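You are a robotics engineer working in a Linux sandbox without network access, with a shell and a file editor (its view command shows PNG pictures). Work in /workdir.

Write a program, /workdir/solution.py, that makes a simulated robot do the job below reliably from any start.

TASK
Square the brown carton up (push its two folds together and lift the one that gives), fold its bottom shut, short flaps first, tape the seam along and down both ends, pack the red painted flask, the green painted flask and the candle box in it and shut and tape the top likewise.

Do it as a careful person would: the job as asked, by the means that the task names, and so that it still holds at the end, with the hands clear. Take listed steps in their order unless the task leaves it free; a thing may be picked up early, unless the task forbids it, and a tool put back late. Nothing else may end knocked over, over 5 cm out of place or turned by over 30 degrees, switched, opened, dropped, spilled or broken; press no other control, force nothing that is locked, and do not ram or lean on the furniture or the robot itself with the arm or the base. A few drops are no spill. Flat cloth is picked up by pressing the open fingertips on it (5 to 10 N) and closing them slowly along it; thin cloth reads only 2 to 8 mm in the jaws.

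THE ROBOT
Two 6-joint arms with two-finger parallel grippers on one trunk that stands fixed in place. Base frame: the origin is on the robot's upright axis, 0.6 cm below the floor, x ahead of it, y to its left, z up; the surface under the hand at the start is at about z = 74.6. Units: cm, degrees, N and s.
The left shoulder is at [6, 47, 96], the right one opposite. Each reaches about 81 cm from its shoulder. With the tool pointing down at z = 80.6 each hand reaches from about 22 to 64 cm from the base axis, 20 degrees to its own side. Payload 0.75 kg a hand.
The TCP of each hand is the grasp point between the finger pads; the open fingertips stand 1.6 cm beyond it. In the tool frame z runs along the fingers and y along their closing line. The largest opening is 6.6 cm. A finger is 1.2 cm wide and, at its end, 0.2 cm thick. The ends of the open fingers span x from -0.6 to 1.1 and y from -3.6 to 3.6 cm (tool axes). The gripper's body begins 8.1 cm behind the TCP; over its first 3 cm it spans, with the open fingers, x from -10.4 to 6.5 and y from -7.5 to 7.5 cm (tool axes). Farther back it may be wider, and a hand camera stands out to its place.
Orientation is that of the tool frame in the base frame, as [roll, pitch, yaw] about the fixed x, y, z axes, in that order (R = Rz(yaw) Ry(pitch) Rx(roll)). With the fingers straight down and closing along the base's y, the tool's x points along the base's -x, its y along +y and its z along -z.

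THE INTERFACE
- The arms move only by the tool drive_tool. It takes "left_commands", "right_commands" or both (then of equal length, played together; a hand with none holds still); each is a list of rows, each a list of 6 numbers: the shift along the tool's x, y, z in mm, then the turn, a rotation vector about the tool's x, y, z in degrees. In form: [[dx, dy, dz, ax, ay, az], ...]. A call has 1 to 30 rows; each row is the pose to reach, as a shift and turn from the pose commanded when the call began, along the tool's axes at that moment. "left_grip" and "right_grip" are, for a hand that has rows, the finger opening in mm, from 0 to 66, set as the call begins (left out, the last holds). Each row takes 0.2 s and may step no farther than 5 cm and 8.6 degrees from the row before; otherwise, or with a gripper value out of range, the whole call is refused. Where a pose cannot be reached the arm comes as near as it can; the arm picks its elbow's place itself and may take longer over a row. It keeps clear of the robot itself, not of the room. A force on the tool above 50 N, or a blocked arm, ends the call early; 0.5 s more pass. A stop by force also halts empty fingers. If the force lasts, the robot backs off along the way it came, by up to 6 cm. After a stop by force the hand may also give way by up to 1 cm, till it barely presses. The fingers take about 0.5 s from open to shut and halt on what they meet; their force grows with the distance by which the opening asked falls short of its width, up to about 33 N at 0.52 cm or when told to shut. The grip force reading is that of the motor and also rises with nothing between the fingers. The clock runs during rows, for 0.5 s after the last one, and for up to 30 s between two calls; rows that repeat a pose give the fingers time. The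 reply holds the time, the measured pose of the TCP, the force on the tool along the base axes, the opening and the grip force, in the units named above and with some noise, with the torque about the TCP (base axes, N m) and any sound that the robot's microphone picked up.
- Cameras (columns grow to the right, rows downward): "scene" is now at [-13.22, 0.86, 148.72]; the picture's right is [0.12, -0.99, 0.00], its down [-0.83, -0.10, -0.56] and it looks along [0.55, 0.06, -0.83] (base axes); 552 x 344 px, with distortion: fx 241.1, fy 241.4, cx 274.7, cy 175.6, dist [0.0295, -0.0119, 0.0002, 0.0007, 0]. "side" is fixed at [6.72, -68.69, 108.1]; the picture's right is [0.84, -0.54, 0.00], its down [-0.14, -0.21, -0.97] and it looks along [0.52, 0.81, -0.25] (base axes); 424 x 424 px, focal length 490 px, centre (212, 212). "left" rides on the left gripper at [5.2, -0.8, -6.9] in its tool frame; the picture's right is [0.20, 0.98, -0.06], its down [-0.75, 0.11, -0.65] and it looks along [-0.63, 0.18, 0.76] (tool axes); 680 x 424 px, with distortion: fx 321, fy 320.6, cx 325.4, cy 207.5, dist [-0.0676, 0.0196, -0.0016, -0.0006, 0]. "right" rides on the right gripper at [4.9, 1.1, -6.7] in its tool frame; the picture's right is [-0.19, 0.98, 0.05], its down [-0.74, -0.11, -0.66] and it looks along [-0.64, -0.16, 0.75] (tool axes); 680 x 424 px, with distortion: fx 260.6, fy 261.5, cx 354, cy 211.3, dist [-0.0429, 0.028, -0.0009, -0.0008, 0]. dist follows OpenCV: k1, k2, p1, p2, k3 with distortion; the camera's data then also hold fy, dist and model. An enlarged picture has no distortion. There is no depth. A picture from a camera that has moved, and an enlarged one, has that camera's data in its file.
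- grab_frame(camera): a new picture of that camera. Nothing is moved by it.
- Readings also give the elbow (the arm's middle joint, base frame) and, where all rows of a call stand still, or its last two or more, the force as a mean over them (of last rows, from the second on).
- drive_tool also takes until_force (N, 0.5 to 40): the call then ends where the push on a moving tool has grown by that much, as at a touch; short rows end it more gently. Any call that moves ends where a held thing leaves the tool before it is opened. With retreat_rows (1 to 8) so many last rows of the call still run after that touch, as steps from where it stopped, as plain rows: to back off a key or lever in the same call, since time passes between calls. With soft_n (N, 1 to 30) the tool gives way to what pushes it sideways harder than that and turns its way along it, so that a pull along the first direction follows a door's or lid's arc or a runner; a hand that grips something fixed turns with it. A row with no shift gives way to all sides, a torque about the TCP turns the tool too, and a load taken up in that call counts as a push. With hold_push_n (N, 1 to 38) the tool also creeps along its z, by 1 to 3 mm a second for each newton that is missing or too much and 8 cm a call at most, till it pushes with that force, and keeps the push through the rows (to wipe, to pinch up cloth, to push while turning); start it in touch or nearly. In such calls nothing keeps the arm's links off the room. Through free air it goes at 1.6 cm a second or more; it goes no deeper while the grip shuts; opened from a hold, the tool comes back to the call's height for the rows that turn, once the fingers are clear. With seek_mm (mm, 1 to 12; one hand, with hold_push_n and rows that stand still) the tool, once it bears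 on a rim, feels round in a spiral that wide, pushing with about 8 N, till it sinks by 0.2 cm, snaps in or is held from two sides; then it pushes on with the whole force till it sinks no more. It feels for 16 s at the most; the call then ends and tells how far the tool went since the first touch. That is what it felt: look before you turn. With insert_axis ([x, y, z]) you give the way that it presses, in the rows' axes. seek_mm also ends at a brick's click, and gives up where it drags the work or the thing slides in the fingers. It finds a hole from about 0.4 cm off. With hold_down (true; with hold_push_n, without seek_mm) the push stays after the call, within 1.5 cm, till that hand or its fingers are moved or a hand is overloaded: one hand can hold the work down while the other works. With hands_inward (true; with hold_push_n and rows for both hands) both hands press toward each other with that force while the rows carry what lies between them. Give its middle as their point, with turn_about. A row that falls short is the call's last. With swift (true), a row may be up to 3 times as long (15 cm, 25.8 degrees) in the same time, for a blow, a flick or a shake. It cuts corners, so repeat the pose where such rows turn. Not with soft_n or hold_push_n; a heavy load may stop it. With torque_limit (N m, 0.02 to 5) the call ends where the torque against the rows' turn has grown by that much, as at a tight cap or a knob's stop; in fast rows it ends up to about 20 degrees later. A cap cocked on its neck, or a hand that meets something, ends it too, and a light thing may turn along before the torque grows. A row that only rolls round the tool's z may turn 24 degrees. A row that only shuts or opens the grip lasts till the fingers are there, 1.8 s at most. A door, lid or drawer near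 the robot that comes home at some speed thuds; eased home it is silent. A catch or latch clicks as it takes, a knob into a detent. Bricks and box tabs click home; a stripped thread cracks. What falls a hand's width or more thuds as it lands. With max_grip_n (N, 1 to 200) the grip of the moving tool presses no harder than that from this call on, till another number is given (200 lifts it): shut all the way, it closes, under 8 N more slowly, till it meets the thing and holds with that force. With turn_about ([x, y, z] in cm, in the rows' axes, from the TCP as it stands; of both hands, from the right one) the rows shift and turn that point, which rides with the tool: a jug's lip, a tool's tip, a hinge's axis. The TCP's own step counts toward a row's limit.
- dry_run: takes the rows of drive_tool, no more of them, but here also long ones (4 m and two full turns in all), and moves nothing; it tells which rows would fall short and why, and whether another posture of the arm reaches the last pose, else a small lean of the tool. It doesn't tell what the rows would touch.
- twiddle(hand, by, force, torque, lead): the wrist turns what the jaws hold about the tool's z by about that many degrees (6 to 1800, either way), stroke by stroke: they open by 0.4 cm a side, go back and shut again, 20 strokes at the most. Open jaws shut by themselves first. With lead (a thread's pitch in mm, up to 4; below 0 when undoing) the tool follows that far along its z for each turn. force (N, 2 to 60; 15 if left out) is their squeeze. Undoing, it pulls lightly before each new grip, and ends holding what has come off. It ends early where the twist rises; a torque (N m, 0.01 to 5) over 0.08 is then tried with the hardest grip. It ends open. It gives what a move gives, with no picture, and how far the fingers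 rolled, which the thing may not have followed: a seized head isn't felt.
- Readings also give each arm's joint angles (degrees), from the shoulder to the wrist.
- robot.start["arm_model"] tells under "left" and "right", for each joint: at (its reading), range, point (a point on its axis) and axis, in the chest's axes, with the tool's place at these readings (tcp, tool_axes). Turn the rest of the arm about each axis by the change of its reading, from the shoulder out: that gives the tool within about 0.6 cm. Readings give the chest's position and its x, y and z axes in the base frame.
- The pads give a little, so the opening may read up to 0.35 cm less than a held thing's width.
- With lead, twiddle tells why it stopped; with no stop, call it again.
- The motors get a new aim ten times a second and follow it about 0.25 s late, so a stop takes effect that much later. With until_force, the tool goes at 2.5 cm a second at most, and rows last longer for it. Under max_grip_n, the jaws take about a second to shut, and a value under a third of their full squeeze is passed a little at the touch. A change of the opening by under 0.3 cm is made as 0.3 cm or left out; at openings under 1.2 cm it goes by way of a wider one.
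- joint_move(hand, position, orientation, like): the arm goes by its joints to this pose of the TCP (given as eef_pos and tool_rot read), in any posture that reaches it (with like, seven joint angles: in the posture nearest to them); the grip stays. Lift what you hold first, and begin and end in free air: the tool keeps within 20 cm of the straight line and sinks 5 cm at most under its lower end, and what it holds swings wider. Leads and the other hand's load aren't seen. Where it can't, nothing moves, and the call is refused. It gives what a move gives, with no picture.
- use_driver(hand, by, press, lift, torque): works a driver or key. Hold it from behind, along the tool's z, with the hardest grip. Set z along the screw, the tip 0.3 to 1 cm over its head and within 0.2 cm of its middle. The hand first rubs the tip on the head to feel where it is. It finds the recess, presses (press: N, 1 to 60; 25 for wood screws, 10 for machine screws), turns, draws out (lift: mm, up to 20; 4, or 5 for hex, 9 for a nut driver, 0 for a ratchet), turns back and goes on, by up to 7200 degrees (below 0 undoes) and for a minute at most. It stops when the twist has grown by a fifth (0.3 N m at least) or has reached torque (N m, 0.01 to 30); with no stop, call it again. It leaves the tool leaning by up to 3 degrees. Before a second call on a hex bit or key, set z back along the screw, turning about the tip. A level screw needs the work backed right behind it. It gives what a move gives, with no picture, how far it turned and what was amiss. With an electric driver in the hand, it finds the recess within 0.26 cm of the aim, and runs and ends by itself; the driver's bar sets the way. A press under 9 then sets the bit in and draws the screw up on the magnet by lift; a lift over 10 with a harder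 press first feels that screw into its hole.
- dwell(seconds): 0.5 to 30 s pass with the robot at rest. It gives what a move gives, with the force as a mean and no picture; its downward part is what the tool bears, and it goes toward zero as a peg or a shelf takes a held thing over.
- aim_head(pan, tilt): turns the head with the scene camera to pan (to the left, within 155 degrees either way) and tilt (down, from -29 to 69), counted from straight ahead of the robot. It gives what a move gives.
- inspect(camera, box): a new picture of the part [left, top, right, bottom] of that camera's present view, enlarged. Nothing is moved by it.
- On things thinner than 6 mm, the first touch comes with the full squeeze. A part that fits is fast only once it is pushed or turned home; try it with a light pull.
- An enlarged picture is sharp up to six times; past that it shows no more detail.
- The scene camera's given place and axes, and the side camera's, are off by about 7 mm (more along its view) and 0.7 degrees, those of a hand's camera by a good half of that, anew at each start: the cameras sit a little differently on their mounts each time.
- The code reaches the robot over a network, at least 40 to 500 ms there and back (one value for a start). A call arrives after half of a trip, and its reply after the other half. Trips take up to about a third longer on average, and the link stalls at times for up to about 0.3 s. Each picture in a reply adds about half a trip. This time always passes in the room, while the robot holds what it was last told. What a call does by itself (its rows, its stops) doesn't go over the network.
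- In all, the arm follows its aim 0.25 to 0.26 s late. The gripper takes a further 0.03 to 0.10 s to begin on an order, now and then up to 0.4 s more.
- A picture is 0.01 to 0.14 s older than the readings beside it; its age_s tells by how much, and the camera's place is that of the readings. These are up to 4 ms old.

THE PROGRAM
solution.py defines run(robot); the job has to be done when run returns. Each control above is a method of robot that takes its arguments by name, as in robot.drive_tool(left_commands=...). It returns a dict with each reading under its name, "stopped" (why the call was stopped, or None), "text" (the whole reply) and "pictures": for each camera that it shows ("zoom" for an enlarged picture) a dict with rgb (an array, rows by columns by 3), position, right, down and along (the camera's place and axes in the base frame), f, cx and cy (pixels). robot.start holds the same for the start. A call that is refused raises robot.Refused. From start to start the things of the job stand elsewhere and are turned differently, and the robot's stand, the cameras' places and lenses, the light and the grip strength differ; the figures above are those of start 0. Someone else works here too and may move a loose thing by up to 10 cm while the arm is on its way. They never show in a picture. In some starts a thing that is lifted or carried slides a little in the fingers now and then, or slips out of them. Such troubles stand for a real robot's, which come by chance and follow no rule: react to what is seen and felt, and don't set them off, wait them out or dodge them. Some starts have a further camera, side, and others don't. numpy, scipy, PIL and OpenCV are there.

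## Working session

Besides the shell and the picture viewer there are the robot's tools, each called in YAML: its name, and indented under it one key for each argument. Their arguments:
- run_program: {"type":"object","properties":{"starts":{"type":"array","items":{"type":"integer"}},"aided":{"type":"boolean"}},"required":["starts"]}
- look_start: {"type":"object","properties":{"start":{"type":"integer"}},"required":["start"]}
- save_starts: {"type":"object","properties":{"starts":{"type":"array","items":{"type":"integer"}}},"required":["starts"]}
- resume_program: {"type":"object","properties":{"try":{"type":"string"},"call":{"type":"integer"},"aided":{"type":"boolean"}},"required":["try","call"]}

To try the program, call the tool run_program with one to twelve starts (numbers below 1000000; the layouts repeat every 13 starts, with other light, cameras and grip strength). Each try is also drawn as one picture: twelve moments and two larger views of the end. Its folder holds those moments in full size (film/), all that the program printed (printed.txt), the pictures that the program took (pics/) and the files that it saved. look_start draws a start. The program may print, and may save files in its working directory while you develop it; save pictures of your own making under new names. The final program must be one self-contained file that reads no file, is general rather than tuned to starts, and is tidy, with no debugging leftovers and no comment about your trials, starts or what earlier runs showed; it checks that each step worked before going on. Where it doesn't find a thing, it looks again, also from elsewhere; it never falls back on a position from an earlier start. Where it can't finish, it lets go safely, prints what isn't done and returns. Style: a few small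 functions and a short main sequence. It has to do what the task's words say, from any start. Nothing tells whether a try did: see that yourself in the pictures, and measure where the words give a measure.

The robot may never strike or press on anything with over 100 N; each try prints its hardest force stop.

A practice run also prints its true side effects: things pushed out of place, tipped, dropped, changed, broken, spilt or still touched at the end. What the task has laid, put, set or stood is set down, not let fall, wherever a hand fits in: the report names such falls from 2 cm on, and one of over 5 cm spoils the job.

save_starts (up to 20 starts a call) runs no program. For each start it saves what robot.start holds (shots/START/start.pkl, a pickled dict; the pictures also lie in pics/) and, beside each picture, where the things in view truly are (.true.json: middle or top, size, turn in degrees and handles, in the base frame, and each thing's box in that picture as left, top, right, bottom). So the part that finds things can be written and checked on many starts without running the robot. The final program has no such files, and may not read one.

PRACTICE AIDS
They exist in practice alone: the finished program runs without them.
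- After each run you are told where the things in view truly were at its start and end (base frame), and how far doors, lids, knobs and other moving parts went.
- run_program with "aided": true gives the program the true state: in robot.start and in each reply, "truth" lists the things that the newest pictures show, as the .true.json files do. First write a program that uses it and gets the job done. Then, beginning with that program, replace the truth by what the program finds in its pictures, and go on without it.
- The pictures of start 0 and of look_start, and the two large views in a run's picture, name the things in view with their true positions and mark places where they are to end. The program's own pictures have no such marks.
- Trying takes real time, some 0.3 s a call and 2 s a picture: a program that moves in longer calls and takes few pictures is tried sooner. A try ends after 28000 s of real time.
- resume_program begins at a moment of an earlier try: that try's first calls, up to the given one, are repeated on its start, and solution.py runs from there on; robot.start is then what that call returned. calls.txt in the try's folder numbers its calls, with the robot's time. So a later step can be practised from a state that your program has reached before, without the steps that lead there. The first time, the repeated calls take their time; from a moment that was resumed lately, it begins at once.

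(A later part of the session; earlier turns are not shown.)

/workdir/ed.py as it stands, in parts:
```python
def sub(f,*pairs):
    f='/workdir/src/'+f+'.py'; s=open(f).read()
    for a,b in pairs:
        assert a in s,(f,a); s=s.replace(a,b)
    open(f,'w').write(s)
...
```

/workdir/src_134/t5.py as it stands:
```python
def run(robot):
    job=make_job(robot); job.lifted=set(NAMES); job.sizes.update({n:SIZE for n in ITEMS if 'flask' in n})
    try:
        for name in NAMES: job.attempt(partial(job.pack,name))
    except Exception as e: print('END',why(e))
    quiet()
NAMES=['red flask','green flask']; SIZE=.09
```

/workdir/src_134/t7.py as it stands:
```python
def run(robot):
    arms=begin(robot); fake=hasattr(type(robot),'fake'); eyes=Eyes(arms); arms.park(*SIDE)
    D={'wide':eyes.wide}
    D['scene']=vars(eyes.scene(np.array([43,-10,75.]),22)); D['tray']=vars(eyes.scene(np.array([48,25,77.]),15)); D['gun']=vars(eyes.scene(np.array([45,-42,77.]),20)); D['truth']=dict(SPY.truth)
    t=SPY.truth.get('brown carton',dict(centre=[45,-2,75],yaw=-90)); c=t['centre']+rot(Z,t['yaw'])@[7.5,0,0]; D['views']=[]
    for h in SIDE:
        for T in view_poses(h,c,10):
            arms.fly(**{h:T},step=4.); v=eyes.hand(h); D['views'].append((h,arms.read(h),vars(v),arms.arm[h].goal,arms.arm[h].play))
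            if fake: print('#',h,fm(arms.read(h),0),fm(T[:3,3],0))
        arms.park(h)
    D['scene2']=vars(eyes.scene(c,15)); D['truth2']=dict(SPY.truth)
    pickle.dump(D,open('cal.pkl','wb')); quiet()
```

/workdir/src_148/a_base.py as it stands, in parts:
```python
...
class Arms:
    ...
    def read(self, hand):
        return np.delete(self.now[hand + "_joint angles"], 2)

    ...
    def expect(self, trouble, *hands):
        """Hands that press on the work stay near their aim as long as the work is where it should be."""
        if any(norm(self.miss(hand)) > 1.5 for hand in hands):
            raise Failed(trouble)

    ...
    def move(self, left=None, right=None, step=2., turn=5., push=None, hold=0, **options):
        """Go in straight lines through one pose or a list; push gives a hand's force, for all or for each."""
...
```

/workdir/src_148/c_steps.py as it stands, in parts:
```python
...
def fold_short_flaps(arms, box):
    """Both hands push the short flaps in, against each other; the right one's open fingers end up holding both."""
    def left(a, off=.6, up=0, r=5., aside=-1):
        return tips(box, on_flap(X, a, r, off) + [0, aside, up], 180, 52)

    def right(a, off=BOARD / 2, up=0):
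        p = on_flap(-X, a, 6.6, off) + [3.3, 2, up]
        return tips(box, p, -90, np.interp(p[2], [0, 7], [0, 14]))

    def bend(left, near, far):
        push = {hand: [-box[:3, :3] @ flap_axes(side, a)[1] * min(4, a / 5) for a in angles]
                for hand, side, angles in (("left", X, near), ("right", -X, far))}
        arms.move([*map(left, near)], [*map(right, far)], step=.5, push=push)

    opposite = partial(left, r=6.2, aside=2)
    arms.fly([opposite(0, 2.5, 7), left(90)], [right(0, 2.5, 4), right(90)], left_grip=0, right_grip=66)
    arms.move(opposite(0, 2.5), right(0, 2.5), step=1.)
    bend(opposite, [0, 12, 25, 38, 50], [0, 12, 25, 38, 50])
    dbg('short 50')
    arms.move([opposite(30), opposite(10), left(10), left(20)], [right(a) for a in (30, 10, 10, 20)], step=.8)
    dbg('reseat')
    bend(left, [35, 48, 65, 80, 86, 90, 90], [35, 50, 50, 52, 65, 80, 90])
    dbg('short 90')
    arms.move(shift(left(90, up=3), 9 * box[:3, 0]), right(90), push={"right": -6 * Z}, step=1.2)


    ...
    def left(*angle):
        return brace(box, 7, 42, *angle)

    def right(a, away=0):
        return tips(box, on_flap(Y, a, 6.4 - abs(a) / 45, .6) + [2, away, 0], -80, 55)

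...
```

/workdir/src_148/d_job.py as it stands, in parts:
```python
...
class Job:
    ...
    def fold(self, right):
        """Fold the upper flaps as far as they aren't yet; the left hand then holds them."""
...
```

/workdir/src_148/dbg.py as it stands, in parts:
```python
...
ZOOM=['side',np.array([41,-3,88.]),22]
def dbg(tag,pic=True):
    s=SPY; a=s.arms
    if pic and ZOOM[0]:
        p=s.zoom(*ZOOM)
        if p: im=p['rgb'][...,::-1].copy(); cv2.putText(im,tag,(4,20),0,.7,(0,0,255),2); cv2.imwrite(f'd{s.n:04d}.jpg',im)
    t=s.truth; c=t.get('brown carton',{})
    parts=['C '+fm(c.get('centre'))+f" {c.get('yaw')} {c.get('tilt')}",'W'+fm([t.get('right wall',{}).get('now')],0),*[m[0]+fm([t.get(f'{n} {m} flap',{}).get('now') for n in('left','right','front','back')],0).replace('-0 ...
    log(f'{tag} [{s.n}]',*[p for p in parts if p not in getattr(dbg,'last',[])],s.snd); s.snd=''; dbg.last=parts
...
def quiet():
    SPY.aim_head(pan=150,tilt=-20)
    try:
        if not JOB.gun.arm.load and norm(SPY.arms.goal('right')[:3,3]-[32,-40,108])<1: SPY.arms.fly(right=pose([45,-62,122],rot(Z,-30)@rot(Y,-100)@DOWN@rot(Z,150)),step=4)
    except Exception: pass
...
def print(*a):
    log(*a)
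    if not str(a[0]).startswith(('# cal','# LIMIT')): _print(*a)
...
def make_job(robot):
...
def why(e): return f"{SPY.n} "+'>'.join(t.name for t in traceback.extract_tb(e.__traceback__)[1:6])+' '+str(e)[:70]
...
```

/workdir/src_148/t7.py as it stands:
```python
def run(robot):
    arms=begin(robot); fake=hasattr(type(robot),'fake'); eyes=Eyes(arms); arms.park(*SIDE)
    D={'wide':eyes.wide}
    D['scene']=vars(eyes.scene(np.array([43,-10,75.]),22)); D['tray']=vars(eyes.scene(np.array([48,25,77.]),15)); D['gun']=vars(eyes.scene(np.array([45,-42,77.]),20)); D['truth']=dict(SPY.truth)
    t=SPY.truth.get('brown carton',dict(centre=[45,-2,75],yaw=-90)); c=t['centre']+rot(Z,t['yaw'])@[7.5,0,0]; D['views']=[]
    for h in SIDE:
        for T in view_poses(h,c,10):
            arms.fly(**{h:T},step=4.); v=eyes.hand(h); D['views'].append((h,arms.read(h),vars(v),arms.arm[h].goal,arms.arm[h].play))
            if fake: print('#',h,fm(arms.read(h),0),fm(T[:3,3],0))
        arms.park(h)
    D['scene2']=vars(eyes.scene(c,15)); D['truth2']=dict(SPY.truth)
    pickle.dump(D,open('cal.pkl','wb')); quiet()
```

```bash
cd /workdir && cat src/dbg.py src/t5.py src/t7.py mk.sh lg.sh rg.sh; cat src/c_tape.py
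```

```text
# ---- debugging
import pickle,os,json
np.set_printoptions(precision=2,suppress=True,linewidth=200)
def fm(v,n=1): return ','.join('-' if x is None else f'{x:.{n}f}' for x in v) if v is not None else 'None'
def dproject(pic,P):
    P=np.atleast_2d(P)-pic['position']; z=P@pic['along']
    return np.c_[pic['cx']+pic['f']*(P@pic['right'])/z,pic['cy']+pic['f']*(P@pic['down'])/z]
LIM=set(); MARGIN={}; BASE=0; STATE=None; STATES={}; KEEP={}
class Spy:
    def __init__(s,robot):
        s.snd=""; s.robot=robot; s.start=robot.start; s.Refused=robot.Refused; s.truth={}; s.pics={}; s.note(robot.start); s.arms=None; s.n=BASE; s.snd=''
    def note(s,r):
        for t in r.get('truth') or []: s.truth[t['name'].replace('brown carton ','')]=t
        s.pics.update(r.get('pictures',{}))
        if r.get('stopped'): log('  STOPPED',s.n,r['stopped'][:130])
        for l in r['text'].split('\n'):
            if l.startswith('heard'): s.snd=getattr(s,'snd','')+l[6:]
            elif not l.startswith(('time_s','left_','right_','chest','head pan','left joints','right joints')) and 'of its own' not in l and not l.startswith(('stopped in','stops so')) and l.strip() not in('','taken') and l not in LIM: LIM.add(l); print('  TXT',s.n,l.replace('approached as far as the arm can','')[:150])
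        return r
    def __getattr__(s,n):
        def f(**k):
            s.n+=1
            try: r=s.note(getattr(s.robot,n)(**k))
            except s.Refused as e:
                s.n-=1
                if n=='joint_move': print('  jm refused',s.n,str(e)[:80])
                raise
            if n=='joint_move' and s.arms: h=k['hand']; log('  jm',h,s.n,fm(s.arms.read(h)+s.arms.arm[h].zero-s.arms.arm[h].goal),'moved',fm(np.delete(r[h+'_joint angles'],2)-s.arms.read(h)),'other %.1f'%max(abs(np.delete(r[o+'_joint angles'],2)-s.arms.read(o)).max() for o in SIDE if o!=h))
            if s.arms:
                STATES[s.n]=pickle.dumps(({h:vars(a) for h,a in s.arms.arm.items()},keep()))
                pickle.dump(STATES,open('states.pkl','wb'))
            return r
        return f
    def zoom(s,cam,P,rad):
        if cam not in s.pics or cam in SIDE:
            try: s.grab_frame(camera=cam)
            except s.Refused: return s.zoom('scene',P,rad)
        pic=s.pics[cam]; u,v=dproject(pic,np.array(P,float))[0]; H,W=pic['rgb'].shape[:2]
        r=rad*pic['f']/((np.array(P)-pic['position'])@pic['along'])
        try: return s.inspect(camera=cam,box=[max(0,int(u-r*W/H)),max(0,int(v-r)),min(W,int(u+r*W/H)),min(H,int(v+r))])['pictures']['zoom']
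        except s.Refused: pass
_drive=Arms.drive
def drive(self,rows,**k):
    for h,w in rows.items():
        Q=np.array([self.arm[h].goal]+[q for q,f in w])-self.arm[h].zero
        m=np.minimum(Q-LOW,HIGH-Q); i=m.min(1).argmin()
        import traceback; st=[t for t in traceback.extract_stack() if t.filename.endswith('solution.py') or 'solution' in t.filename]
        if len(st)>1: key=(st[1].name,h); o=MARGIN.get(key,np.full(7,999.)); MARGIN[key]=np.minimum(o,np.r_[m.min(0),abs(Q[:,4]).min()])
        if m.min()<3 or abs(np.diff(Q,axis=0)).max()>25:
            if (st[1].name,h) not in LIM: LIM.add((st[1].name,h)); print('# LIMIT',h,fm(Q[i],0),'jump %.0f'%abs(np.diff(Q,axis=0)).max(),st[1].name,st[1].line[:60])
    return _drive(self,rows,**k)
Arms.drive=drive
ZOOM=['side',np.array([41,-3,88.]),22]
def dbg(tag,pic=True):
    s=SPY; a=s.arms
    if pic and ZOOM[0]:
        p=s.zoom(*ZOOM)
        if p: im=p['rgb'][...,::-1].copy(); cv2.putText(im,tag,(4,20),0,.7,(0,0,255),2); cv2.imwrite(f'd{s.n:04d}.jpg',im)
    t=s.truth; c=t.get('brown carton',{})
    parts=['C '+fm(c.get('centre'))+f" {c.get('yaw')} {c.get('tilt')}",'W'+fm([t.get('right wall',{}).get('now')],0),*[m[0]+fm([t.get(f'{n} {m} flap',{}).get('now') for n in('left','right','front','back')],0).replace('-0','0') for m in('bottom','top')],*[h[0]+fm(a.miss(h)) for h in SIDE],slip()]
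    log(f'{tag} [{s.n}]',*[p for p in parts if p not in getattr(dbg,'last',[])],s.snd); s.snd=''; dbg.last=parts
def real_force(h='right'):
    a=SPY.arms; arm=a.arm[h]; p=place(a.at(h),arm.point)-SHOULDER[h]
    return (inverse(h,arm.sent,arm.goal[4]<0)[0]-a.read(h)[0])*STIFF[0]/norm(p[:2])
def slip():
    a=SPY.arms; g=SPY.truth.get('red tape gun')
    if not(g and a.arm['right'].load>3): return ''
    M=inv(a.at('right')@inv(JOB.gun.grip))
    d=place(M,g['centre'])-place(M,g['handles'][0]); return 'slip '+fm(place(M,g['centre']))+f" {heading(d)-11.5:.0f} g{a.opening('right')}"
def true_carton():
    s=SPY; s.truth={k:v for k,v in s.truth.items() if 'wall' not in k and 'flap' not in k and k!='brown carton'}; s.grab_frame(camera='scene'); t=s.truth
    for f in('first.pkl','last.pkl')[os.path.exists('first.pkl'):]: pickle.dump(dict(s.arms.now,truth=list(t.values()),pictures=s.pics),open(f,'wb'))
    th=[t[n]['now'] if n!='back wall' else 180-t[n]['now'] for n in('left wall','right wall','back wall') if n in t]; th=th[0] if th else 90
    e=np.array([cosd(th),0,sind(th)]); r=10*X+.18*np.array([sind(th),0,-cosd(th)])
    W={'front':-7.5*e-.18*Z,'back':7.5*e+.18*Z,'right':r,'left':-r}; A=[];B=[]
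    if 'brown carton' in t: A.append(W['front']); B.append(t['brown carton']['centre'])
    for n,w in W.items():
        if n+' wall' in t: A.append(w); B.append(t[n+' wall']['centre'])
        for m,k in(('top',1),('bottom',-1)):
            if f'{n} {m} flap' in t: A.append(w+k*Y*(4.2 if n in('left','right') else 4.55)); B.append(t[f'{n} {m} flap']['pivot'])
    A=np.array(A); B=np.array(B); R=Rotation.align_vectors(B-B.mean(0),A-A.mean(0))[0].as_matrix()
    return pose(B.mean(0)-R@A.mean(0),R),th
def true_box():
    C,th=true_carton(); yaw=160+wrap(heading(C[:3,0])-160,180)
    return pose(C[:3,3]+4.55*Z,rot(Z,yaw))
def true_item(n):
    SPY.grab_frame(camera='scene'); t=[v for k,v in SPY.truth.items() if k.startswith(n)][0]
    return pose(t['centre'],rot(Z,t['yaw'])),t['size'][1]
def items_in(box):
    log('  items',*[f"{k[:3]} {fm(place(inv(box),v['centre']))} {wrap(v['yaw']-heading(box[:3,1]),180):.0f} {v['tilt']};" for k,v in SPY.truth.items() if 'flask' in k or 'candle' in k])
def begin(robot,zero=None):
    global SPY
    SPY=Spy(robot); arms=SPY.arms=Arms(SPY)
    if zero:
        for h in SIDE: arms.arm[h].zero=np.array(zero[h]); arms.restart(h)
    if STATE:
        a,k=pickle.loads(STATE); KEEP.update(k)
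        for h in SIDE: vars(arms.arm[h]).update(a[h])
    else:
        for h in SIDE: arms.anchor(h)
    return arms
DQ2={'left':[-.2,.4,-.5,1.8,-.8,-5.2],'right':[.1,.4,-.5,-.6,.8,1.9]}
SKIP=0
def quiet():
    SPY.aim_head(pan=150,tilt=-20)
    try:
        if not JOB.gun.arm.load and norm(SPY.arms.goal('right')[:3,3]-[32,-40,108])<1: SPY.arms.fly(right=pose([45,-62,122],rot(Z,-30)@rot(Y,-100)@DOWN@rot(Z,150)),step=4)
    except Exception: pass
SEEN=[]
def seen(name,view,shape,T,found,share):
    im=None
    for c,parts in shape(*found):
        if im is None: im=np.uint8(np.clip(view.rgb[...,::-1]*190,0,255)).copy()
        parts=[place(T,p) for p in parts]; w,n=outline(view,parts,4)
        for p in view.project(w@np.vstack(parts)): cv2.circle(im,tuple(np.int32(16*p.clip(-999,9999))),10,(255,255,0),-1,cv2.LINE_AA,4)
    cv2.imwrite(f'd{SPY.n:04d}s.jpg',im); pickle.dump(dict(view=dict(vars(view),rgb=np.float16(view.rgb)),T=T,name=name,found=found,truth=SPY.truth),open(f'v{SPY.n:04d}.pkl','wb'))
    log(f'# {name} [{SPY.n}] {fm(T[:3,3])} {heading(T[:3,0]):.0f} ({fm(found,0 if len(found)>1 else 2)}) s{share:.2f}')
def get_eyes(arms):
    eyes=Eyes(arms)
    if 'eyes' in KEEP: eyes.error=KEEP['eyes']
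    KEEP['eyes']=eyes.error
    return eyes

JOB=None; _print=print
def log(*a):
    with open('log.txt','a') as f: _print(*a,file=f)
def print(*a):
    log(*a)
    if not str(a[0]).startswith(('# cal','# LIMIT')): _print(*a)
def keep():
    return dict({k:v for k,v in vars(JOB).items() if k not in('arms','eyes','gun','troubles')},error=JOB.eyes.error,grip=JOB.gun.grip,width=JOB.gun.width,home=JOB.gun.home,taken=JOB.gun.taken) if JOB else {}
def make_job(robot):
    global SPY,JOB
    SPY=Spy(robot); an=Arms.anchor
    if STATE: Arms.anchor=lambda *a:0
    job=Job(SPY); Arms.anchor=an; job.at=0; job.tries=0
    if STATE:
        a,k=pickle.loads(STATE); job.eyes.error=k.pop('error'); job.gun.grip=k.pop('grip',None); h=k.pop('home',None); job.gun.home=pose() if h is None else h; job.gun.taken=k.pop('taken',h is not None); job.gun.width=k.pop('width',2.19); vars(job).update(k)
        for h in SIDE: vars(job.arms.arm[h]).update(a[h])
    JOB=job; SPY.arms=job.arms
    return job

def inhand():
    SPY.grab_frame(camera='left'); T=SPY.arms.at('left'); t=min([v for k,v in SPY.truth.items() if 'flask' in k or 'candle' in k],key=lambda v:norm(v['centre']-T[:3,3]))
    return f"in {fm(place(inv(T),t['centre']))} tilt {t['tilt']} low {t['foot_top_z'][0]-JOB.spot[2,3]:.1f}"
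import traceback
def why(e): return f"{SPY.n} "+'>'.join(t.name for t in traceback.extract_tb(e.__traceback__)[1:6])+' '+str(e)[:70]
def failed(e):
    print('FAILED',why(e)); dbg('failed'); failed.n=getattr(failed,'n',0)+1
    if failed.n>MAXFAIL: raise RuntimeError('too many')
FINE=0
def tray():
    SPY.zoom('scene',SPY.arms.goal('left')[:3,3],14); p=SPY.pics['zoom']; cv2.imwrite(f'd{SPY.n:04d}t.jpg',p['rgb'][...,::-1])
    parts=[f"{k[:1]} {fm(v['centre'])} {v['yaw']:.0f} t{v['tilt']};" for k,v in sorted(SPY.truth.items()) if 'flask' in k or 'candle' in k or 'tray' in k]
    log('  tray',SPY.n,*[p for p in parts if p not in getattr(tray,'last',[])],'miss',fm(SPY.arms.miss('left'))); tray.last=parts
def steps(arms,way):
    if FINE:
        for T in way: arms.move(left=T,step=.5,turn=3.); tray()
    else: arms.move(left=way,step=.5,turn=3.); tray()
def mark(t): log('==',t,SPY.n)
MAXFAIL=6
def survey_item(job,name):
    SPY.grab_frame(camera='scene'); t=[v for k,v in SPY.truth.items() if k.startswith(name[:3]) and 'gun' not in k][0]; c=np.array(t['centre']); V={}
    V['wide']=job.eyes.scene(job.on_table(46,24,2.2)[:3,3],18); V['near']=job.eyes.scene(c,8)
    job.arms.fly(left=view_poses('left',c+0*Z,1)); V['hand']=job.eyes.hand('left'); job.arms.park('left')
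    pickle.dump(dict(V={k:dict(vars(v),rgb=np.float16(v.rgb)) for k,v in V.items()},t=t,name=name,table=job.spot[2,3]),open(f'i{SPY.n:04d}.pkl','wb')); log('item',name,t['centre'],t['yaw'],t['tilt'])
def seen_all(name,views,shape,T,x,share,size):
    t=[v for k,v in SPY.truth.items() if k.startswith(name[:3]) and 'gun' not in k][0]; F=T@nudge(x)
    pickle.dump(dict(V={i:dict(vars(v),rgb=np.float16(v.rgb)) for i,v in enumerate(views)},t=t,name=name,T=T,size=size,table=JOB.spot[2,3]),open(f'j{SPY.n:04d}.pkl','wb'))
    log(f'# askew {name} [{SPY.n}] flat',fm(T[:3,3]-t['centre']),'3d',fm(F[:3,3]-t['centre']),f'{wrap(heading(F[:3,0])-t["yaw"]):.0f} rot',fm(x[3:5],0),'true',t['tilt'],fm(share,1))
def run(robot):
    job=make_job(robot); steps=job.steps(); ZOOM[1:]=np.array([40,-6,86.]),22
    try:
        for job.at in range(job.at,LAST):
            log('==',steps[job.at][0],SPY.n+1); SPY.dwell(seconds=.5)
            job.attempt(steps[job.at][1])
        print('all done')
    except Failed as e: print('gave up',e)
    except Exception as e: print('CRASH',why(e),traceback.extract_tb(e.__traceback__)[-1].line)
    quiet()
LAST=3
def run(robot):
    job=make_job(robot); steps=job.steps(); ZOOM[1:]=np.array([40,-6,86.]),22
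    try:
        for job.at in range(job.at,LAST):
            log('==',steps[job.at][0],SPY.n+1); SPY.dwell(seconds=.5)
            job.attempt(steps[job.at][1])
        print('all done')
    except Failed as e: print('gave up',e)
    except Exception as e: print('CRASH',why(e),traceback.extract_tb(e.__traceback__)[-1].line)
    quiet()
LAST=3
MAXFAIL=1
#!/bin/bash
# mk.sh [test.py] [RUN CALL] : dev build of solution.py = src/[a-f]_*.py + dbg + test (+ arm state of that moment)
cd /workdir; cat src/[a-f]_*.py src/dbg.py ${1:-src/t.py} > solution.py
if [ -n "$3" ]; then python3 - "$2" "$3" >> solution.py <<'PY'
import sys,glob,pickle
f=glob.glob(f'/workdir/runs/{sys.argv[1]}*/states.pkl'); S=pickle.load(open(f[0],'rb')) if f else {}
if S: off=len(open(f[0].replace('states.pkl','calls.txt')).readlines())-max(S); S={k+off:v for k,v in S.items()}
print(f'BASE={sys.argv[2]}; STATE={S.get(int(sys.argv[2]))!r}')
if int(sys.argv[2]) not in S: print('no state',file=sys.stderr)
PY
fi
python3 -m py_compile solution.py
#!/bin/bash
# lg.sh [run] [n]: tail of a run's log
d=$(ls -d /workdir/runs/${1}* | sort -V | tail -1); cut -c1-190 $d/log.txt | tail -${2:-60}
#!/bin/bash
# rg.sh run from to [width]: log lines between two call numbers
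python3 - "$@" <<'P'
import sys,glob,re
n=0;a,b=int(sys.argv[2]),int(sys.argv[3]);w=int((sys.argv+['150'])[4])
for l in open(glob.glob(f'/workdir/runs/{sys.argv[1]}*/log.txt')[0]):
    m=re.search(r'\[(\d+)\]|^(?:FAILED|  STOPPED|  tray) (\d+)',l)
    if m: n=int(m[1] or m[2])
    if a<=n<=b: print(re.sub(r'(?<![\d])0\.','.',l.rstrip()).replace('.0 90','')[:w])
P


# ---------------------------------------------------------------- taping

GUN_GRIP = pose([-3.9, -1.87, -.5], rot(Y, -30) @ DOWN)  # leaning, so that the handle bears against the hand
ROLLER = np.array([14.2, -5.1, .1])


class TapeGun:
    """The tape gun in the right hand."""

    def __init__(self, arms, eyes):
        self.arms, self.eyes, self.arm = arms, eyes, arms.arm["right"]
        self.home, self.taken = pose(), False  # where the gun belongs, and whether it has yet to go back
        self.grip = GUN_GRIP  # the TCP's pose in the gun's frame
        self.width = np.inf  # of the handle

    def held_at(self, grip):
        self.grip = grip
        self.arm.carry(self.home @ grip, 5, place(inv(grip), NONE), place(inv(grip), ROLLER))

    def take(self, gun, box):
        """Pick the gun up and bring it over the far end of the box."""
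        arms, G = self.arms, gun @ GUN_GRIP
        arms.hover("right", G, 8, right_grip=56)
        self.eyes.confirm("tape gun", gun_shape, gun, 19)
        if not self.taken and not is_near(self.home, gun, 3, 20):
            self.home = gun
        self.taken = True
        arms.rise("right", -7.7, .8)
        arms.grip("right", 0)
        if not 1.7 < arms.opening("right") < 2.7:
            raise Failed("the fingers missed the tape gun's handle")
        self.width = arms.opening("right")
        self.held_at(GUN_GRIP)
        arms.rise("right", 4)
        arms.hover("right", shift(G, 30 * Z), step=2.)
        arms.fly(right=self.at(box, -HALF[0] - 3.9, 4, 0), step=2., flip=False)
        self.sight()

    def put_back(self):
        self.arms.put_back("right")
        self.arms.park("right")
        self.taken = False

    def sight(self):
        """See how the gun sits in the fingers."""
        if self.arms.opening("right") < 1:
            raise Failed("the tape gun has slipped out of the fingers")
        self.width = min(self.width, self.arms.opening("right"))
        grip = inv(self.eyes.held(gun_shape(), self.arms.at("right"), inv(self.grip)))
        log('# grip change', fm((inv(GUN_GRIP) @ grip)[:3, 3]), fm(rotvec((inv(GUN_GRIP) @ grip)[:3, :3])))
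        if not is_near(GUN_GRIP, grip, 6, 20):
            raise Failed("the tape gun has turned in the fingers")
        self.held_at(grip)

    def is_pried(self):
        """Whether the handle twists the jaws apart, so that pushing harder would be of no use."""
        return self.arms.opening("right") > self.width + .065

    def at(self, box, s, z, lean):
        """TCP pose with the roller's axis at s along the seam and z over the creases, the gun leaning forward."""
        R = rot(Y, lean) @ np.c_[-Z, -X, Y]
        return box @ pose([s, 0, z] - R @ ROLLER, R) @ self.grip

    def press(self, box, normal, spot, push):
        """Take the roller to a spot and follow the face till it bears; gives the box frame as felt, or None."""
        arms, felt = self.arms, box
        for _ in range(5):
            arms.move(arms.goal("left") if "left" in push else None, self.at(felt, *spot), push=push, step=.4)
            log(f'  p {SPY.n} z{spot[1]:.0f} felt {(felt-JOB.box)[:3,3]@normal:.1f} miss {fm(box[:3,:3].T@arms.miss("right"))} F {real_force():.1f} {slip()} G{arms.now["right_grip_force"]} {SPY.snd}') if abs(normal[2])<.5 else 0
            if self.is_pried():
                return felt
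            miss = arms.miss("right") @ normal
            felt = shift(felt, miss * normal)
            if norm(felt - box) > 4 or norm(arms.miss("right")) > 3.5:
                return None
            if abs(miss) < .35:
                return felt
        return None

    def roll(self, box, normal, first, last, pieces=1):
        """Roll along a face, listening for the tape to run."""
        arms, on_top, R = self.arms, normal[2] > 0, box[:3, :3]
        marks, normal, felt = np.linspace(first, last, pieces + 1), R @ normal, box

        def lift(*spots):
            way = [self.at(box, *spots[0])] + [self.at(shift(box, 1.5 * normal), *p) for p in spots]
            if felt is None:
                way[0] = shift(arms.goal("right"), arms.miss("right"))
                way[0] = shift(way[0], (way[1] - way[0])[:3, 3] @ normal * normal)
            arms.move(None if on_top else arms.goal("left"), way, push={"left": -HOLD_DOWN * Z}, step=.7)

        for a, b in zip(marks, marks[1:]):
            for aside, harder in (0, 1), (0, 1.2), (1.3, 1.1), (-1.3, 1.1):
                heard, force = len(arms.heard), harder * (R @ [1.2, 0, -7.5] if on_top else -5.1 * normal)
                push = {"right": force} if on_top else {"right": force, "left": -.6 * force - HOLD_DOWN * Z}
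                if not self.arm.force.any():
                    felt = shift(box, aside * R[:, 1])
                    arms.move(right=self.at(felt, *a), step=.6)
                    felt = self.press(felt, normal, a, push)
                if felt is not None:
                    felt = self.press(felt, normal, b, push)
                dbg(f'roll {fm(b,0)} {aside} felt {felt is not None and fm(R.T@(felt-JOB.box)[:3,3])} miss {fm(R.T@arms.miss("right"))} F {real_force():.1f}', False)
                if felt is not None and ("rip" in arms.heard[heard:] or (self.is_pried() and not on_top)):
                    break
                lift(b, a)
                self.sight()
            else:
                if on_top:
                    raise Failed("the tape did not stick")
        lift(last)

    def tape(self, box):
        """One strip up the far end, along the seam and down the near end; tells whether it is unbroken."""
        def hover(*points):
            arms.move(right=[self.at(box, *p) for p in points], step=.8)

        arms = self.arms
        end, top, back, along, ahead = HALF[0] + BOARD / 2 + 1.2, BOARD / 2 + 1.2, -8, -15, 60
        hover((-end - 2, -4, back))
        self.roll(box, -X, (-end, -4, back), (-end, -.5, back))
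        heard = len(arms.heard)
        hover((-end - .5, top + 1.5, back), (-8.4, top + 1.5, along))
        self.sight()
        self.roll(box, Z, (-8.4, top, along), (.3, top, along), 3)
        lift_left(arms, box)
        self.roll(box, Z, (.3, top, along), (8.8, top, along), 3)
        arms.fly(right=self.at(box, end + 1.2, top + 1, ahead), step=1., point=self.arm.point, flip=True)
        hover((end + 1.2, -1.6, ahead))
        dbg('corner')
        hold_down(arms, tips(box, [3, -3.5, BOARD / 2], 165, 14))
        corner = len(arms.heard)
        self.roll(box, X, (end, -1.6, ahead), (end, -5.1, ahead))
        hover((end + 2, -4, ahead))
        lift_left(arms, box)
        hover((end + 6, top + 6, 45))
        dbg('cut')
        return "snap" not in arms.heard[heard:corner + 1]


def tape_shows(view, box, spots=block(range(-9, 10, 2), [0], [BOARD / 2]), contrast=.22):
    """Whether each spot of the seam is more orange than the card beside it."""
    orange = np.log((view.rgb[..., 0] + .02) / (view.rgb[..., 2] + .02))
    on, beside = (np.median([sample(orange, view.project(place(box, spots + y * Y))) for y in ys], axis=0)
                  for ys in ((-1, 0, 1), (-5, -4, 4, 5)))
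    seen('tape ' + fm(on - beside, 2).replace('0.', '.'), view, partial(box_shape, 90), box, SHUT, 0)
    return on - beside > contrast


def count_gaps(arms, eyes, box):
    """At how many spots no tape is seen: along the seam, down the near end and down the far end."""
    end, above = block([HALF[0] + BOARD / 2], [0], [-1, -2.7, -4.4]), eyes.scene(box[:3, 3], 15)
    arms.fly(right=tips(box, [-21, 17, 6], -52, 20), right_grip=66)
    behind = eyes.hand("right")
    arms.park("right")
    shows = tape_shows(above, box), tape_shows(above, box, end, .06), tape_shows(behind, box, end * [-1, 1, 1], .06)
    return [np.sum(~spots) for spots in shows]
```

```bash
cd /workdir && ls -d src_* sol_*; grep -n -A22 '^def fold_short_flaps' sol_134.py; grep -E '^(short|reseat|slid|# box|==)' runs/151*/log.txt | cut -c1-170; ls runs | tail -22
```

```text
sol_095.py
sol_109.py
sol_125.py
sol_134.py
sol_148.py
src_089
src_093
src_096
src_107
src_109
src_125
src_134
src_148
805:def fold_short_flaps(arms, box):
806-    """Both hands push the short flaps in; the right one's open fingers end up holding both."""
807-    def left(a, off=.6, up=0, r=6.2, aside=2):
808-        return tips(box, on_flap(X, a, r, off) + [0, aside, up], 180, 52)
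809-
810-    def right(a, off=BOARD / 2, up=0):
811-        p = on_flap(-X, a, 6.6, off) + [3.3, 2, up]
812-        return tips(box, p, -90, np.interp(p[2], [0, 7], [0, 14]))
813-
814-    def forces(side, angles):
815-        return [-box[:3, :3] @ flap_axes(side, a)[1] * min(4, a / 5) for a in angles]
816-
817-    arms.fly([left(0, 2.5, 7), left(95)], [right(0, 2.5, 4), right(90)], left_grip=0, right_grip=66)
818-    arms.move(left(0, 2.5), right(0, 2.5), step=1.)
819-    A = [0, 12, 25, 38, 50]
820-    arms.move([left(a) for a in A], [right(a) for a in A], step=.5, push={"left": forces(X, A), "right": forces(-X, A)})
821-    A = [65, 80, 100]
822-    arms.move(left=[left(a) for a in A], step=.7, push={"left": forces(X, A)})
823-    arms.move(left=[left(70), left(40), left(40, r=5, aside=-1)], step=1.2)
824-    A = [60, 80, 95]
825-    arms.move(left=[left(a, r=5, aside=-1) for a in A], step=.7, push={"left": forces(X, A)})
826-    A = [65, 80, 90]
827-    arms.move(right=[right(a) for a in A], step=.7, push={"right": forces(-X, A)})
== find the carton 6
== square it up 57
slid [65] C 43.3,-8.0,73.8 -99.0 0 W2 b0,0,0,0 t0,0,0,0 l-0.3,-0.5,0.1 r1.2,-0.7,0.2  
slid [76] C 43.9,-8.5,73.8 -104.0 0 l0.2,-0.1,0.2 r1.2,-0.9,0.3 
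slid [87] C 44.3,-8.8,73.8 -107.0 0 l0.6,0.2,0.2 r1.2,-0.9,0.2 
slid [98] C 44.3,-8.7,73.8 -108.0 0 l0.8,0.3,0.2 r1.1,-0.9,0.3 
slid [109] C 44.0,-8.5,73.8 -107.0 0 l1.7,0.9,0.2 r1.0,-0.4,0.2 
slid [120] C 43.9,-8.5,73.8 -107.0 0 l1.7,0.7,0.2 r1.1,-0.3,0.3 
slid [131] C 43.7,-8.4,73.8 -106.0 0 l1.6,0.7,0.2 
slid [142] C 43.5,-8.3,73.8 -106.0 0 l1.6,0.8,0.2 
== shut and tape the bottom 210
# box [212] 40.4,-4.8,90.2 145 (89,-1,2,-2) s0.87
short 50 [216] C 44.6,0.5,85.8 143.0 90 W90 b51,49,0,0 t0,0,1,0 l-0.3,-0.2,-0.3 r0.1,-0.1,-0.3 
reseat [218] C 44.6,0.6,85.8 143.0 90 W89 b24,23,0,0 t0,0,2,0 l-0.0,-0.1,-0.1 r0.1,-0.0,-0.0 
short 90 [220] C 44.6,0.5,85.8 143.0 90 b93,97,0,0 t0,0,1,0 l0.1,-0.1,-0.4 r0.1,-0.2,-0.4 
# box [255] 40.4,-4.8,90.2 144 (92,90,91,90) s0.97
== tape 255
# box [315] 40.3,-4.9,90.2 144 (91,90,89,90) s0.85
140_start138
141_start138
142_start137
143_start137
144_start137
145_start137
146_start137
146_start147
147_start147
149_start160
150_start161
150_start162
150_start163
150_start164
150_start165
150_start166
151_start166
152_start166
153_start166
154_start166
155_start166
156_start166
```

```bash
cd /workdir && cat > /tmp/e.py <<'E'
exec(open('ed.py').read())
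sub('c_steps.py',
("""    bend(opposite, [0, 12, 25, 38, 50], [0, 12, 25, 38, 50])
    dbg('short 50')
    arms.move([opposite(30), opposite(10), left(10), left(20)], [right(a) for a in (30, 10, 10, 20)], step=.8)
    dbg('reseat')
    bend(left, [35, 48, 65, 80, 86, 90, 90], [35, 50, 50, 52, 65, 80, 90])
    dbg('short 90')
""","""    bend(opposite, [0, 12, 25, 38, 50, 66, 84], [0, 12, 25, 38, 50, 52, 52])
    dbg('short 50')
    arms.move([opposite(60), opposite(35), left(35), left(45)], [right(a) for a in (30, 12, 12, 20)], step=.8)
    dbg('reseat')
    bend(left, [60, 75, 88], [24, 27, 30])
    dbg('short left')
    bend(left, [90, 90, 90, 90], [50, 65, 80, 90])
    dbg('short 90')
    arms.expect("the short flaps are not down", *SIDE)
"""))
E
cat ed.py; python3 /tmp/e.py; grep -n -A32 '^def fold_short_flaps' src/c_steps.py | tail -16; ./mk.sh src/t5.py 139 124; grep -E '^(short|reseat|slid|# box|==)' runs/139*/log.txt runs/140*/log.txt runs/141*/log.txt | cut -c1-190
```

```text
def sub(f,*pairs):
    f='/workdir/src/'+f+'.py'; s=open(f).read()
    for a,b in pairs:
        assert a in s,(f,a); s=s.replace(a,b)
    open(f,'w').write(s)
def span(f,a,b,new):
    f='/workdir/src/'+f+'.py'; s=open(f).read(); i=s.index(a); j=s.index(b,i+1) if b else len(s)
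    open(f,'w').write(s[:i]+new+s[j:])
35-    bend(opposite, [0, 12, 25, 38, 50], [0, 12, 25, 38, 50])
36-    dbg('short 50')
37-    arms.move([opposite(30), opposite(10), left(10), left(20)], [right(a) for a in (30, 10, 10, 20)], step=.8)
38-    dbg('reseat')
39-    bend(left, [35, 48, 65, 80, 86, 90, 90], [35, 50, 50, 52, 65, 80, 90])
40-    dbg('short 90')
41-    arms.move(shift(left(90, up=3), 9 * box[:3, 0]), right(90), push={"right": -6 * Z}, step=1.2)
42-
43-
44-def brace(box, s, tilt, a=90, off=BOARD / 2):
45-    """Pose of the open left hand with one fingertip on the left flap and, once that is flat, one on its wall."""
46-    p = on_flap(-Y, a, 6.6 * cosd(tilt) - BOARD, off) + [s, -3.3 * cosd(tilt), -3.3 * sind(tilt)]
47-    return tips(box, p, 90, tilt, 90)
48-
49-
50-def straddle(box, s, up=0., a=90):
runs/139_start138/log.txt:== find the carton 6
runs/139_start138/log.txt:== square it up 57
runs/139_start138/log.txt:slid [65] C 42.1,-3.7,74.1 -91.0 0 W2 b0,0,0,0 t0,0,0,0 l0.3,0.1,0.2 r0.2,-0.3,0.2  
runs/139_start138/log.txt:== shut and tape the bottom 124
runs/139_start138/log.txt:# box [126] 41.7,-4.9,90.8 147 (91,-1,2,-0) s0.90
runs/139_start138/log.txt:short 50 [130] C 46.8,1.0,86.0 146.0 90 W88 b48,45,0,0 l-0.3,-0.2,-0.1 r0.2,-0.2,-0.2 
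runs/139_start138/log.txt:reseat [134] C 43.0,5.5,86.0 155.0 90 b27,82,0,3 t0,0,1,2 l-0.4,-0.7,1.2 r-0.4,0.3,-0.5 
runs/139_start138/log.txt:short 90 [136] C 42.8,5.2,86.0 153.0 90 W90 b70,82,0,3 t0,0,1,3 l-0.4,-0.7,1.1 r0.8,-0.4,0.6 
runs/139_start138/log.txt:# box [150] 36.0,-6.8,90.8 135 (96,-4,1,55) s0.73
runs/139_start138/log.txt:# box [159] 40.9,-4.3,90.8 146 (95,-4,2,55) s0.82
runs/139_start138/log.txt:short 50 [163] C 40.3,6.6,86.0 137.0 90 W86 b39,54,0,-2 t0,0,0,0 l0.3,0.2,-0.7 r-0.8,0.6,-0.5 
runs/139_start138/log.txt:reseat [167] C 38.8,7.0,86.5 146.0 92 W93 b49,54,0,0 t0,0,0,2 l-0.8,-1.3,2.6 r-0.4,0.2,-0.7 
runs/139_start138/log.txt:short 90 [169] C 39.0,7.2,86.4 147.0 91 W92 b67,54,0,0 t0,0,0,0 l-0.6,-1.1,2.4 r0.7,0.0,2.1 
runs/139_start138/log.txt:# box [183] 35.2,3.2,90.8 126 (90,-3,1,55) s0.65
runs/139_start138/log.txt:# box [192] 40.6,-4.1,90.8 147 (94,-3,2,55) s0.88
runs/139_start138/log.txt:short 50 [196] C 47.7,0.3,86.0 150.0 90 W87 b53,22,0,0 l0.3,0.2,-0.7 r-0.9,0.7,-0.6 
runs/139_start138/log.txt:reseat [200] C 50.0,-1.8,86.0 147.0 90 b53,5,0,0 l-0.3,0.2,-1.1 r-0.7,0.6,-0.5 
runs/139_start138/log.txt:short 90 [202] C 49.2,-1.3,86.0 147.0 90 b53,0,0,0 r0.1,-0.4,-0.7 
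runs/139_start138/log.txt:# box [216] 40.7,-12.9,90.8 131 (94,-3,2,55) s0.77
runs/139_start138/log.txt:# box [225] 41.0,-4.7,90.8 147 (94,-3,2,55) s0.87
runs/139_start138/log.txt:short 50 [229] C 48.5,-0.6,86.0 151.0 90 b53,14,0,-1 l0.3,0.2,-0.6 r-0.8,0.6,-0.6 
runs/139_start138/log.txt:reseat [233] C 50.2,-2.5,86.0 147.0 90 b53,5,0,-1 l-0.2,0.3,-1.1 r-0.7,0.5,-0.6 
runs/139_start138/log.txt:short 90 [235] C 49.5,-2.0,86.0 147.0 90 b53,0,0,-1 l-0.2,0.4,-1.2 r0.1,-0.3,-0.8 
runs/140_start138/log.txt:# box [129] 41.7,-4.9,90.8 147 (91,-1,2,-0) s0.90
runs/140_start138/log.txt:short 50 [133] C 46.6,1.1,86.0 146.0 90 W89 b48,46,0,0 t0,0,1,0 l-0.3,-0.2,-0.2 r0.2,-0.2,-0.3  
runs/141_start138/log.txt:== shut and tape the bottom 128
runs/141_start138/log.txt:# box [130] 41.7,-4.9,90.8 147 (91,-1,2,-0) s0.90
runs/141_start138/log.txt:short 50 [135] C 46.7,1.0,86.0 146.0 90 W88 b49,45,0,0 t0,0,1,0 l-0.3,-0.2,-0.2 r0.2,-0.2,-0.3  
runs/141_start138/log.txt:reseat [137] C 46.8,1.2,86.0 146.0 90 b23,20,0,0 l0.0,-0.1,-0.1 r0.1,-0.1,-0.2 
runs/141_start138/log.txt:short 90 [139] C 47.4,0.6,86.0 144.0 90 W87 b89,89,-2,-2 l0.1,-0.2,-0.2 r0.4,-0.3,-0.1 
runs/141_start138/log.txt:# box [172] 42.2,-5.6,90.8 147 (94,90,93,90) s0.93
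runs/141_start138/log.txt:== tape 172
runs/141_start138/log.txt:# box [231] 42.3,-5.7,90.8 147 (93,90,93,90) s0.85
runs/141_start138/log.txt:== turn it over 236
runs/141_start138/log.txt:# box [238] 42.3,-5.7,90.8 147 (93,90,93,90) s0.86
runs/141_start138/log.txt:# box [256] 41.8,-3.2,90.8 149 (88,90,90,90) s0.64
runs/141_start138/log.txt:== pack the red flask 258
runs/141_start138/log.txt:# box [260] 41.9,-3.1,83.3 148 (88,-1,2,2) s0.92
runs/141_start138/log.txt:# box [274] 42.0,-3.4,83.3 148 (88,-51,1,1) s0.95
runs/141_start138/log.txt:== pick 274
runs/141_start138/log.txt:== pack the green flask 314
runs/141_start138/log.txt:# box [316] 41.6,-3.3,83.3 148 (88,-51,1,1) s0.95
runs/141_start138/log.txt:== pick 316
runs/141_start138/log.txt:== pack the candle box 354
runs/141_start138/log.txt:# box [356] 41.3,-3.0,83.3 147 (88,-51,1,1) s0.95
runs/141_start138/log.txt:== pick 356
runs/141_start138/log.txt:== shut and tape the top 392
runs/141_start138/log.txt:# box [394] 41.3,-3.0,83.3 147 (88,-51,1,1) s0.94
runs/141_start138/log.txt:short 50 [398] C 45.6,3.6,78.6 -33.0 90 t48,49,0,-51 l-0.2,-0.1,-0.3 r0.1,-0.3,-0.3 
runs/141_start138/log.txt:reseat [400] C 45.7,3.7,78.6 -33.0 90 t22,23,0,-51 l-0.0,-0.1,-0.1 r0.1,-0.1,-0.2 
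runs/141_start138/log.txt:short 90 [402] C 45.8,3.7,78.6 -33.0 90 t92,92,0,-51 l0.1,-0.0,-0.4 r0.1,-0.3,-0.5 
runs/141_start138/log.txt:# box [436] 41.4,-3.1,83.3 149 (89,90,90,90) s0.88
runs/141_start138/log.txt:== tape 436
runs/141_start138/log.txt:# box [493] 41.5,-3.3,83.3 149 (88,86,90,90) s0.76Traceback (most recent call last):
  File "/tmp/e.py", line 2, in <module>
    sub('c_steps.py',
    ~~~^^^^^^^^^^^^^^
    ("""    bend(opposite, [0, 12, 25, 38, 50], [0, 12, 25, 38, 50])
    ^^^^^^^^^^^^^^^^^^^^^^^^^^^^^^^^^^^^^^^^^^^^^^^^^^^^^^^^^^^^^^^^
    ...<13 lines>...
        arms.expect("the short flaps are not down", *SIDE)
        ^^^^^^^^^^^^^^^^^^^^^^^^^^^^^^^^^^^^^^^^^^^^^^^^^^
    """))
    ^^^^^
  File "<string>", line 2, in sub
FileNotFoundError: [Errno 2] No such file or directory: '/workdir/src/c_steps.py.py'
```

```bash
cd /workdir && sed -i "s/sub('c_steps.py'/sub('c_steps'/" /tmp/e.py && python3 /tmp/e.py; grep -n -A32 '^def fold_short_flaps' src/c_steps.py | tail -17; ./mk.sh src/t7.py 139 124; tail -c 300 solution.py | head -c 100
```

```text
34-    arms.move(opposite(0, 2.5), right(0, 2.5), step=1.)
35-    bend(opposite, [0, 12, 25, 38, 50, 66, 84], [0, 12, 25, 38, 50, 52, 52])
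36-    dbg('short 50')
37-    arms.move([opposite(60), opposite(35), left(35), left(45)], [right(a) for a in (30, 12, 12, 20)], step=.8)
38-    dbg('reseat')
39-    bend(left, [60, 75, 88], [24, 27, 30])
40-    dbg('short left')
41-    bend(left, [90, 90, 90, 90], [50, 65, 80, 90])
42-    dbg('short 90')
43-    arms.expect("the short flaps are not down", *SIDE)
44-    arms.move(shift(left(90, up=3), 9 * box[:3, 0]), right(90), push={"right": -6 * Z}, step=1.2)
45-
46-
47-def brace(box, s, tilt, a=90, off=BOARD / 2):
48-    """Pose of the open left hand with one fingertip on the left flap and, once that is flat, one on its wall."""
49-    p = on_flap(-Y, a, 6.6 * cosd(tilt) - BOARD, off) + [s, -3.3 * cosd(tilt), -3.3 * sind(tilt)]
50-    return tips(box, p, 90, tilt, 90)
x00\x00\x00\x00\x00\x00\x00\x00\x00\x00\x00\x00\x00\x00\x00\x00\x00\x00\x00\x00\x00\x00\x00\x00\xf0?
```

```bash
cd /workdir && cat > src/t6.py <<'E'
def run(robot):
    job=make_job(robot); ZOOM[1:]=np.array([40,-6,86.]),22
    try:
        job.fold(0); print('folded')
    except Failed as e: print('gave up',why(e))
    except Exception as e: print('CRASH',why(e),traceback.extract_tb(e.__traceback__)[-1].line)
    quiet()
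E
./mk.sh src/t6.py 139 124
```

```text
(no output)
```

resume_program:
  try: "139_start138"
  call: 124
  aided: true

```text
start 138: the program ran to its end; ended at 350 s after 36 calls; force stops 0; side effects: carton left bottom is still touched; picture: runs/157_start138/film.png
truly, at the start (base frame, cm): brown carton middle [47.0, -7.4, 74.0], turned -95.0 degrees; red painted flask middle [42.3, 24.7, 76.0], turned 86.0 degrees; brown carton inside top [43.0, -7.0, 81.7], turned -95.0 degrees; green painted flask middle [50.5, 26.2, 76.0], turned -99.0 degrees; candle box middle [59.6, 25.7, 75.9], turned 111.0 degrees; order tray middle [51.3, 25.8, 74.7], turned -90.0 degrees; brown carton left bottom flap middle [39.2, -4.2, 74.7], turned to 0.0 degrees (shut 90.0, open 0.0); brown carton front bottom flap middle [38.6, -6.7, 74.0], turned to 0.0 degrees (shut 90.0, open 0.0); brown carton back bottom flap middle [37.4, -21.6, 74.9], turned to 0.0 degrees (shut 90.0, open 0.0); brown carton right bottom flap middle [37.5, -24.1, 74.3], turned to -0.0 degrees (shut 90.0, open 0.0); brown carton left wall middle [47.2, -4.9, 74.7], turned to 2.0 degrees (shut 90.0, open 0.0); brown carton back wall middle [45.7, -22.3, 74.9], turned to 178.0 degrees (shut 90.0, open 0.0); brown carton right wall middle [45.5, -24.8, 74.3], turned to 2.0 degrees (shut 90.0, open 0.0); brown carton left top flap middle [55.2, -5.6, 74.7], turned to 0.0 degrees (shut 90.0, open 0.0); brown carton front top flap middle [55.3, -8.1, 74.0], turned to 0.0 degrees (shut 90.0, open 0.0); brown carton back top flap middle [54.1, -23.0, 74.9], turned to 0.0 degrees (shut 90.0, open 0.0)
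truly, at the end (base frame, cm): brown carton middle [41.5, 0.3, 86.0], turned 170.0 degrees; red painted flask middle [42.3, 24.7, 76.0], turned 86.0 degrees; brown carton inside top [40.2, -7.3, 90.0], turned 170.0 degrees; green painted flask middle [50.5, 26.2, 76.0], turned -99.0 degrees; candle box middle [59.6, 25.7, 75.9], turned 111.0 degrees; brown carton left bottom flap middle [46.2, -8.2, 89.9], turned to 93.9 degrees (shut 90.0, open 0.0); brown carton front bottom flap middle [41.5, 0.2, 94.4], turned to 1.5 degrees (shut 90.0, open 0.0); brown carton back bottom flap middle [38.2, -14.8, 94.4], turned to -0.1 degrees (shut 90.0, open 0.0); brown carton back wall middle [38.2, -14.8, 86.0], turned to 92.6 degrees (shut 90.0, open 0.0); brown carton left wall middle [49.9, -9.0, 86.0], turned to 87.4 degrees (shut 90.0, open 0.0); brown carton front top flap middle [41.5, 0.3, 77.6], turned to -0.1 degrees (shut 90.0, open 0.0); brown carton right wall middle [29.8, -5.5, 86.0], turned to 87.4 degrees (shut 90.0, open 0.0); brown carton left top flap middle [49.9, -9.0, 78.0], turned to -0.0 degrees (shut 90.0, open 0.0); brown carton back top flap middle [38.2, -14.8, 77.6], turned to 0.0 degrees (shut 90.0, open 0.0); brown carton right top flap middle [29.8, -5.5, 78.0], turned to 0.0 degrees (shut 90.0, open 0.0); order tray middle [51.3, 25.8, 74.7], turned -90.0 degrees
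truly, parts that move: brown carton left bottom flap turns from 90 (shut) to 0 (open) degrees: 0 at the start, 0 to 94 on the way, 93.9 at the end; brown carton front bottom flap turns from 90 (shut) to 0 (open) degrees: 0 at the start, 0 to 9.7 on the way, 1.5 at the end; brown carton back bottom flap turns from 90 (shut) to 0 (open) degrees: 0 at the start, -11.5 to 0.5 on the way, -0.1 at the end; brown carton right bottom flap turns from 90 (shut) to 0 (open) degrees: -0 at the start, -0 to 94.8 on the way, 54.6 at the end; brown carton left wall turns from 90 (shut) to 0 (open) degrees: 2 at the start, 2 to 135 on the way, 87.4 at the end; brown carton back wall turns from 90 (shut) to 0 (open) degrees: 178 at the start, 45 to 178 on the way, 92.6 at the end; brown carton right wall turns from 90 (shut) to 0 (open) degrees: 2 at the start, 2 to 135 on the way, 87.4 at the end; brown carton left top flap turns from 90 (shut) to 0 (open) degrees: 0 at the start, 0 to 0 on the way, -0 at the end
gave up 159 fold>fold_long_flaps>expect the first long flap is not down
```

```bash
cd /workdir && ./lg.sh 157 30; ls runs/157*/ | head -40
```

```text
# box [129] 41.7,-4.9,90.8 147 (91,-1,2,-0) s0.91
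short 50 [135] C 46.3,1.4,86.0 147.0 90 W88 b51,85,0,0 t0,0,1,0 l-0.0,-0.2,0.0 r-0.2,0.2,-0.2  
reseat [137] C 46.3,1.3,86.0 146.0 90 b26,45,0,0 l-0.1,-0.1,-0.1 r0.2,-0.1,-0.1 
short left [139] C 46.6,1.0,86.0 145.0 90 W87 b37,94,0,0 l0.0,-0.0,-0.3 r-1.0,0.4,-0.7 
short 90 [141] C 45.0,2.3,86.0 144.0 90 b90,95,0,0 l0.0,-0.1,-0.4 r-0.1,0.0,-0.3 
long 1 [147] C 42.9,0.1,86.0 166.0 90 b94,59,10,0 t0,0,-2,3 l0.2,-0.4,2.7 r1.0,-1.0,-0.6 
left flap [152] C 43.1,1.0,86.0 160.0 90 W88 b94,64,1,0 t0,0,0,0 l-0.0,0.0,0.1 r0.3,-0.2,-0.5 
  jm left 153 0.1,-0.1,-0.2,0.4,0.2,-0.6 moved 0.0,-0.1,0.0,0.0,0.0,0.0 other 0.0
long 1 flat [159] C 41.5,0.3,86.0 170.0 90 W87 b94,55,2,0 l-0.4,0.5,-2.4 r0.3,-0.3,-0.6 
gave up 159 fold>fold_long_flaps>expect the first long flap is not down
calls.txt
d0129s.jpg
d0135.jpg
d0137.jpg
d0139.jpg
d0141.jpg
d0147.jpg
d0152.jpg
d0159.jpg
film
film.png
log.txt
pics
printed.txt
solution.py
states.pkl
v0129.pkl
```

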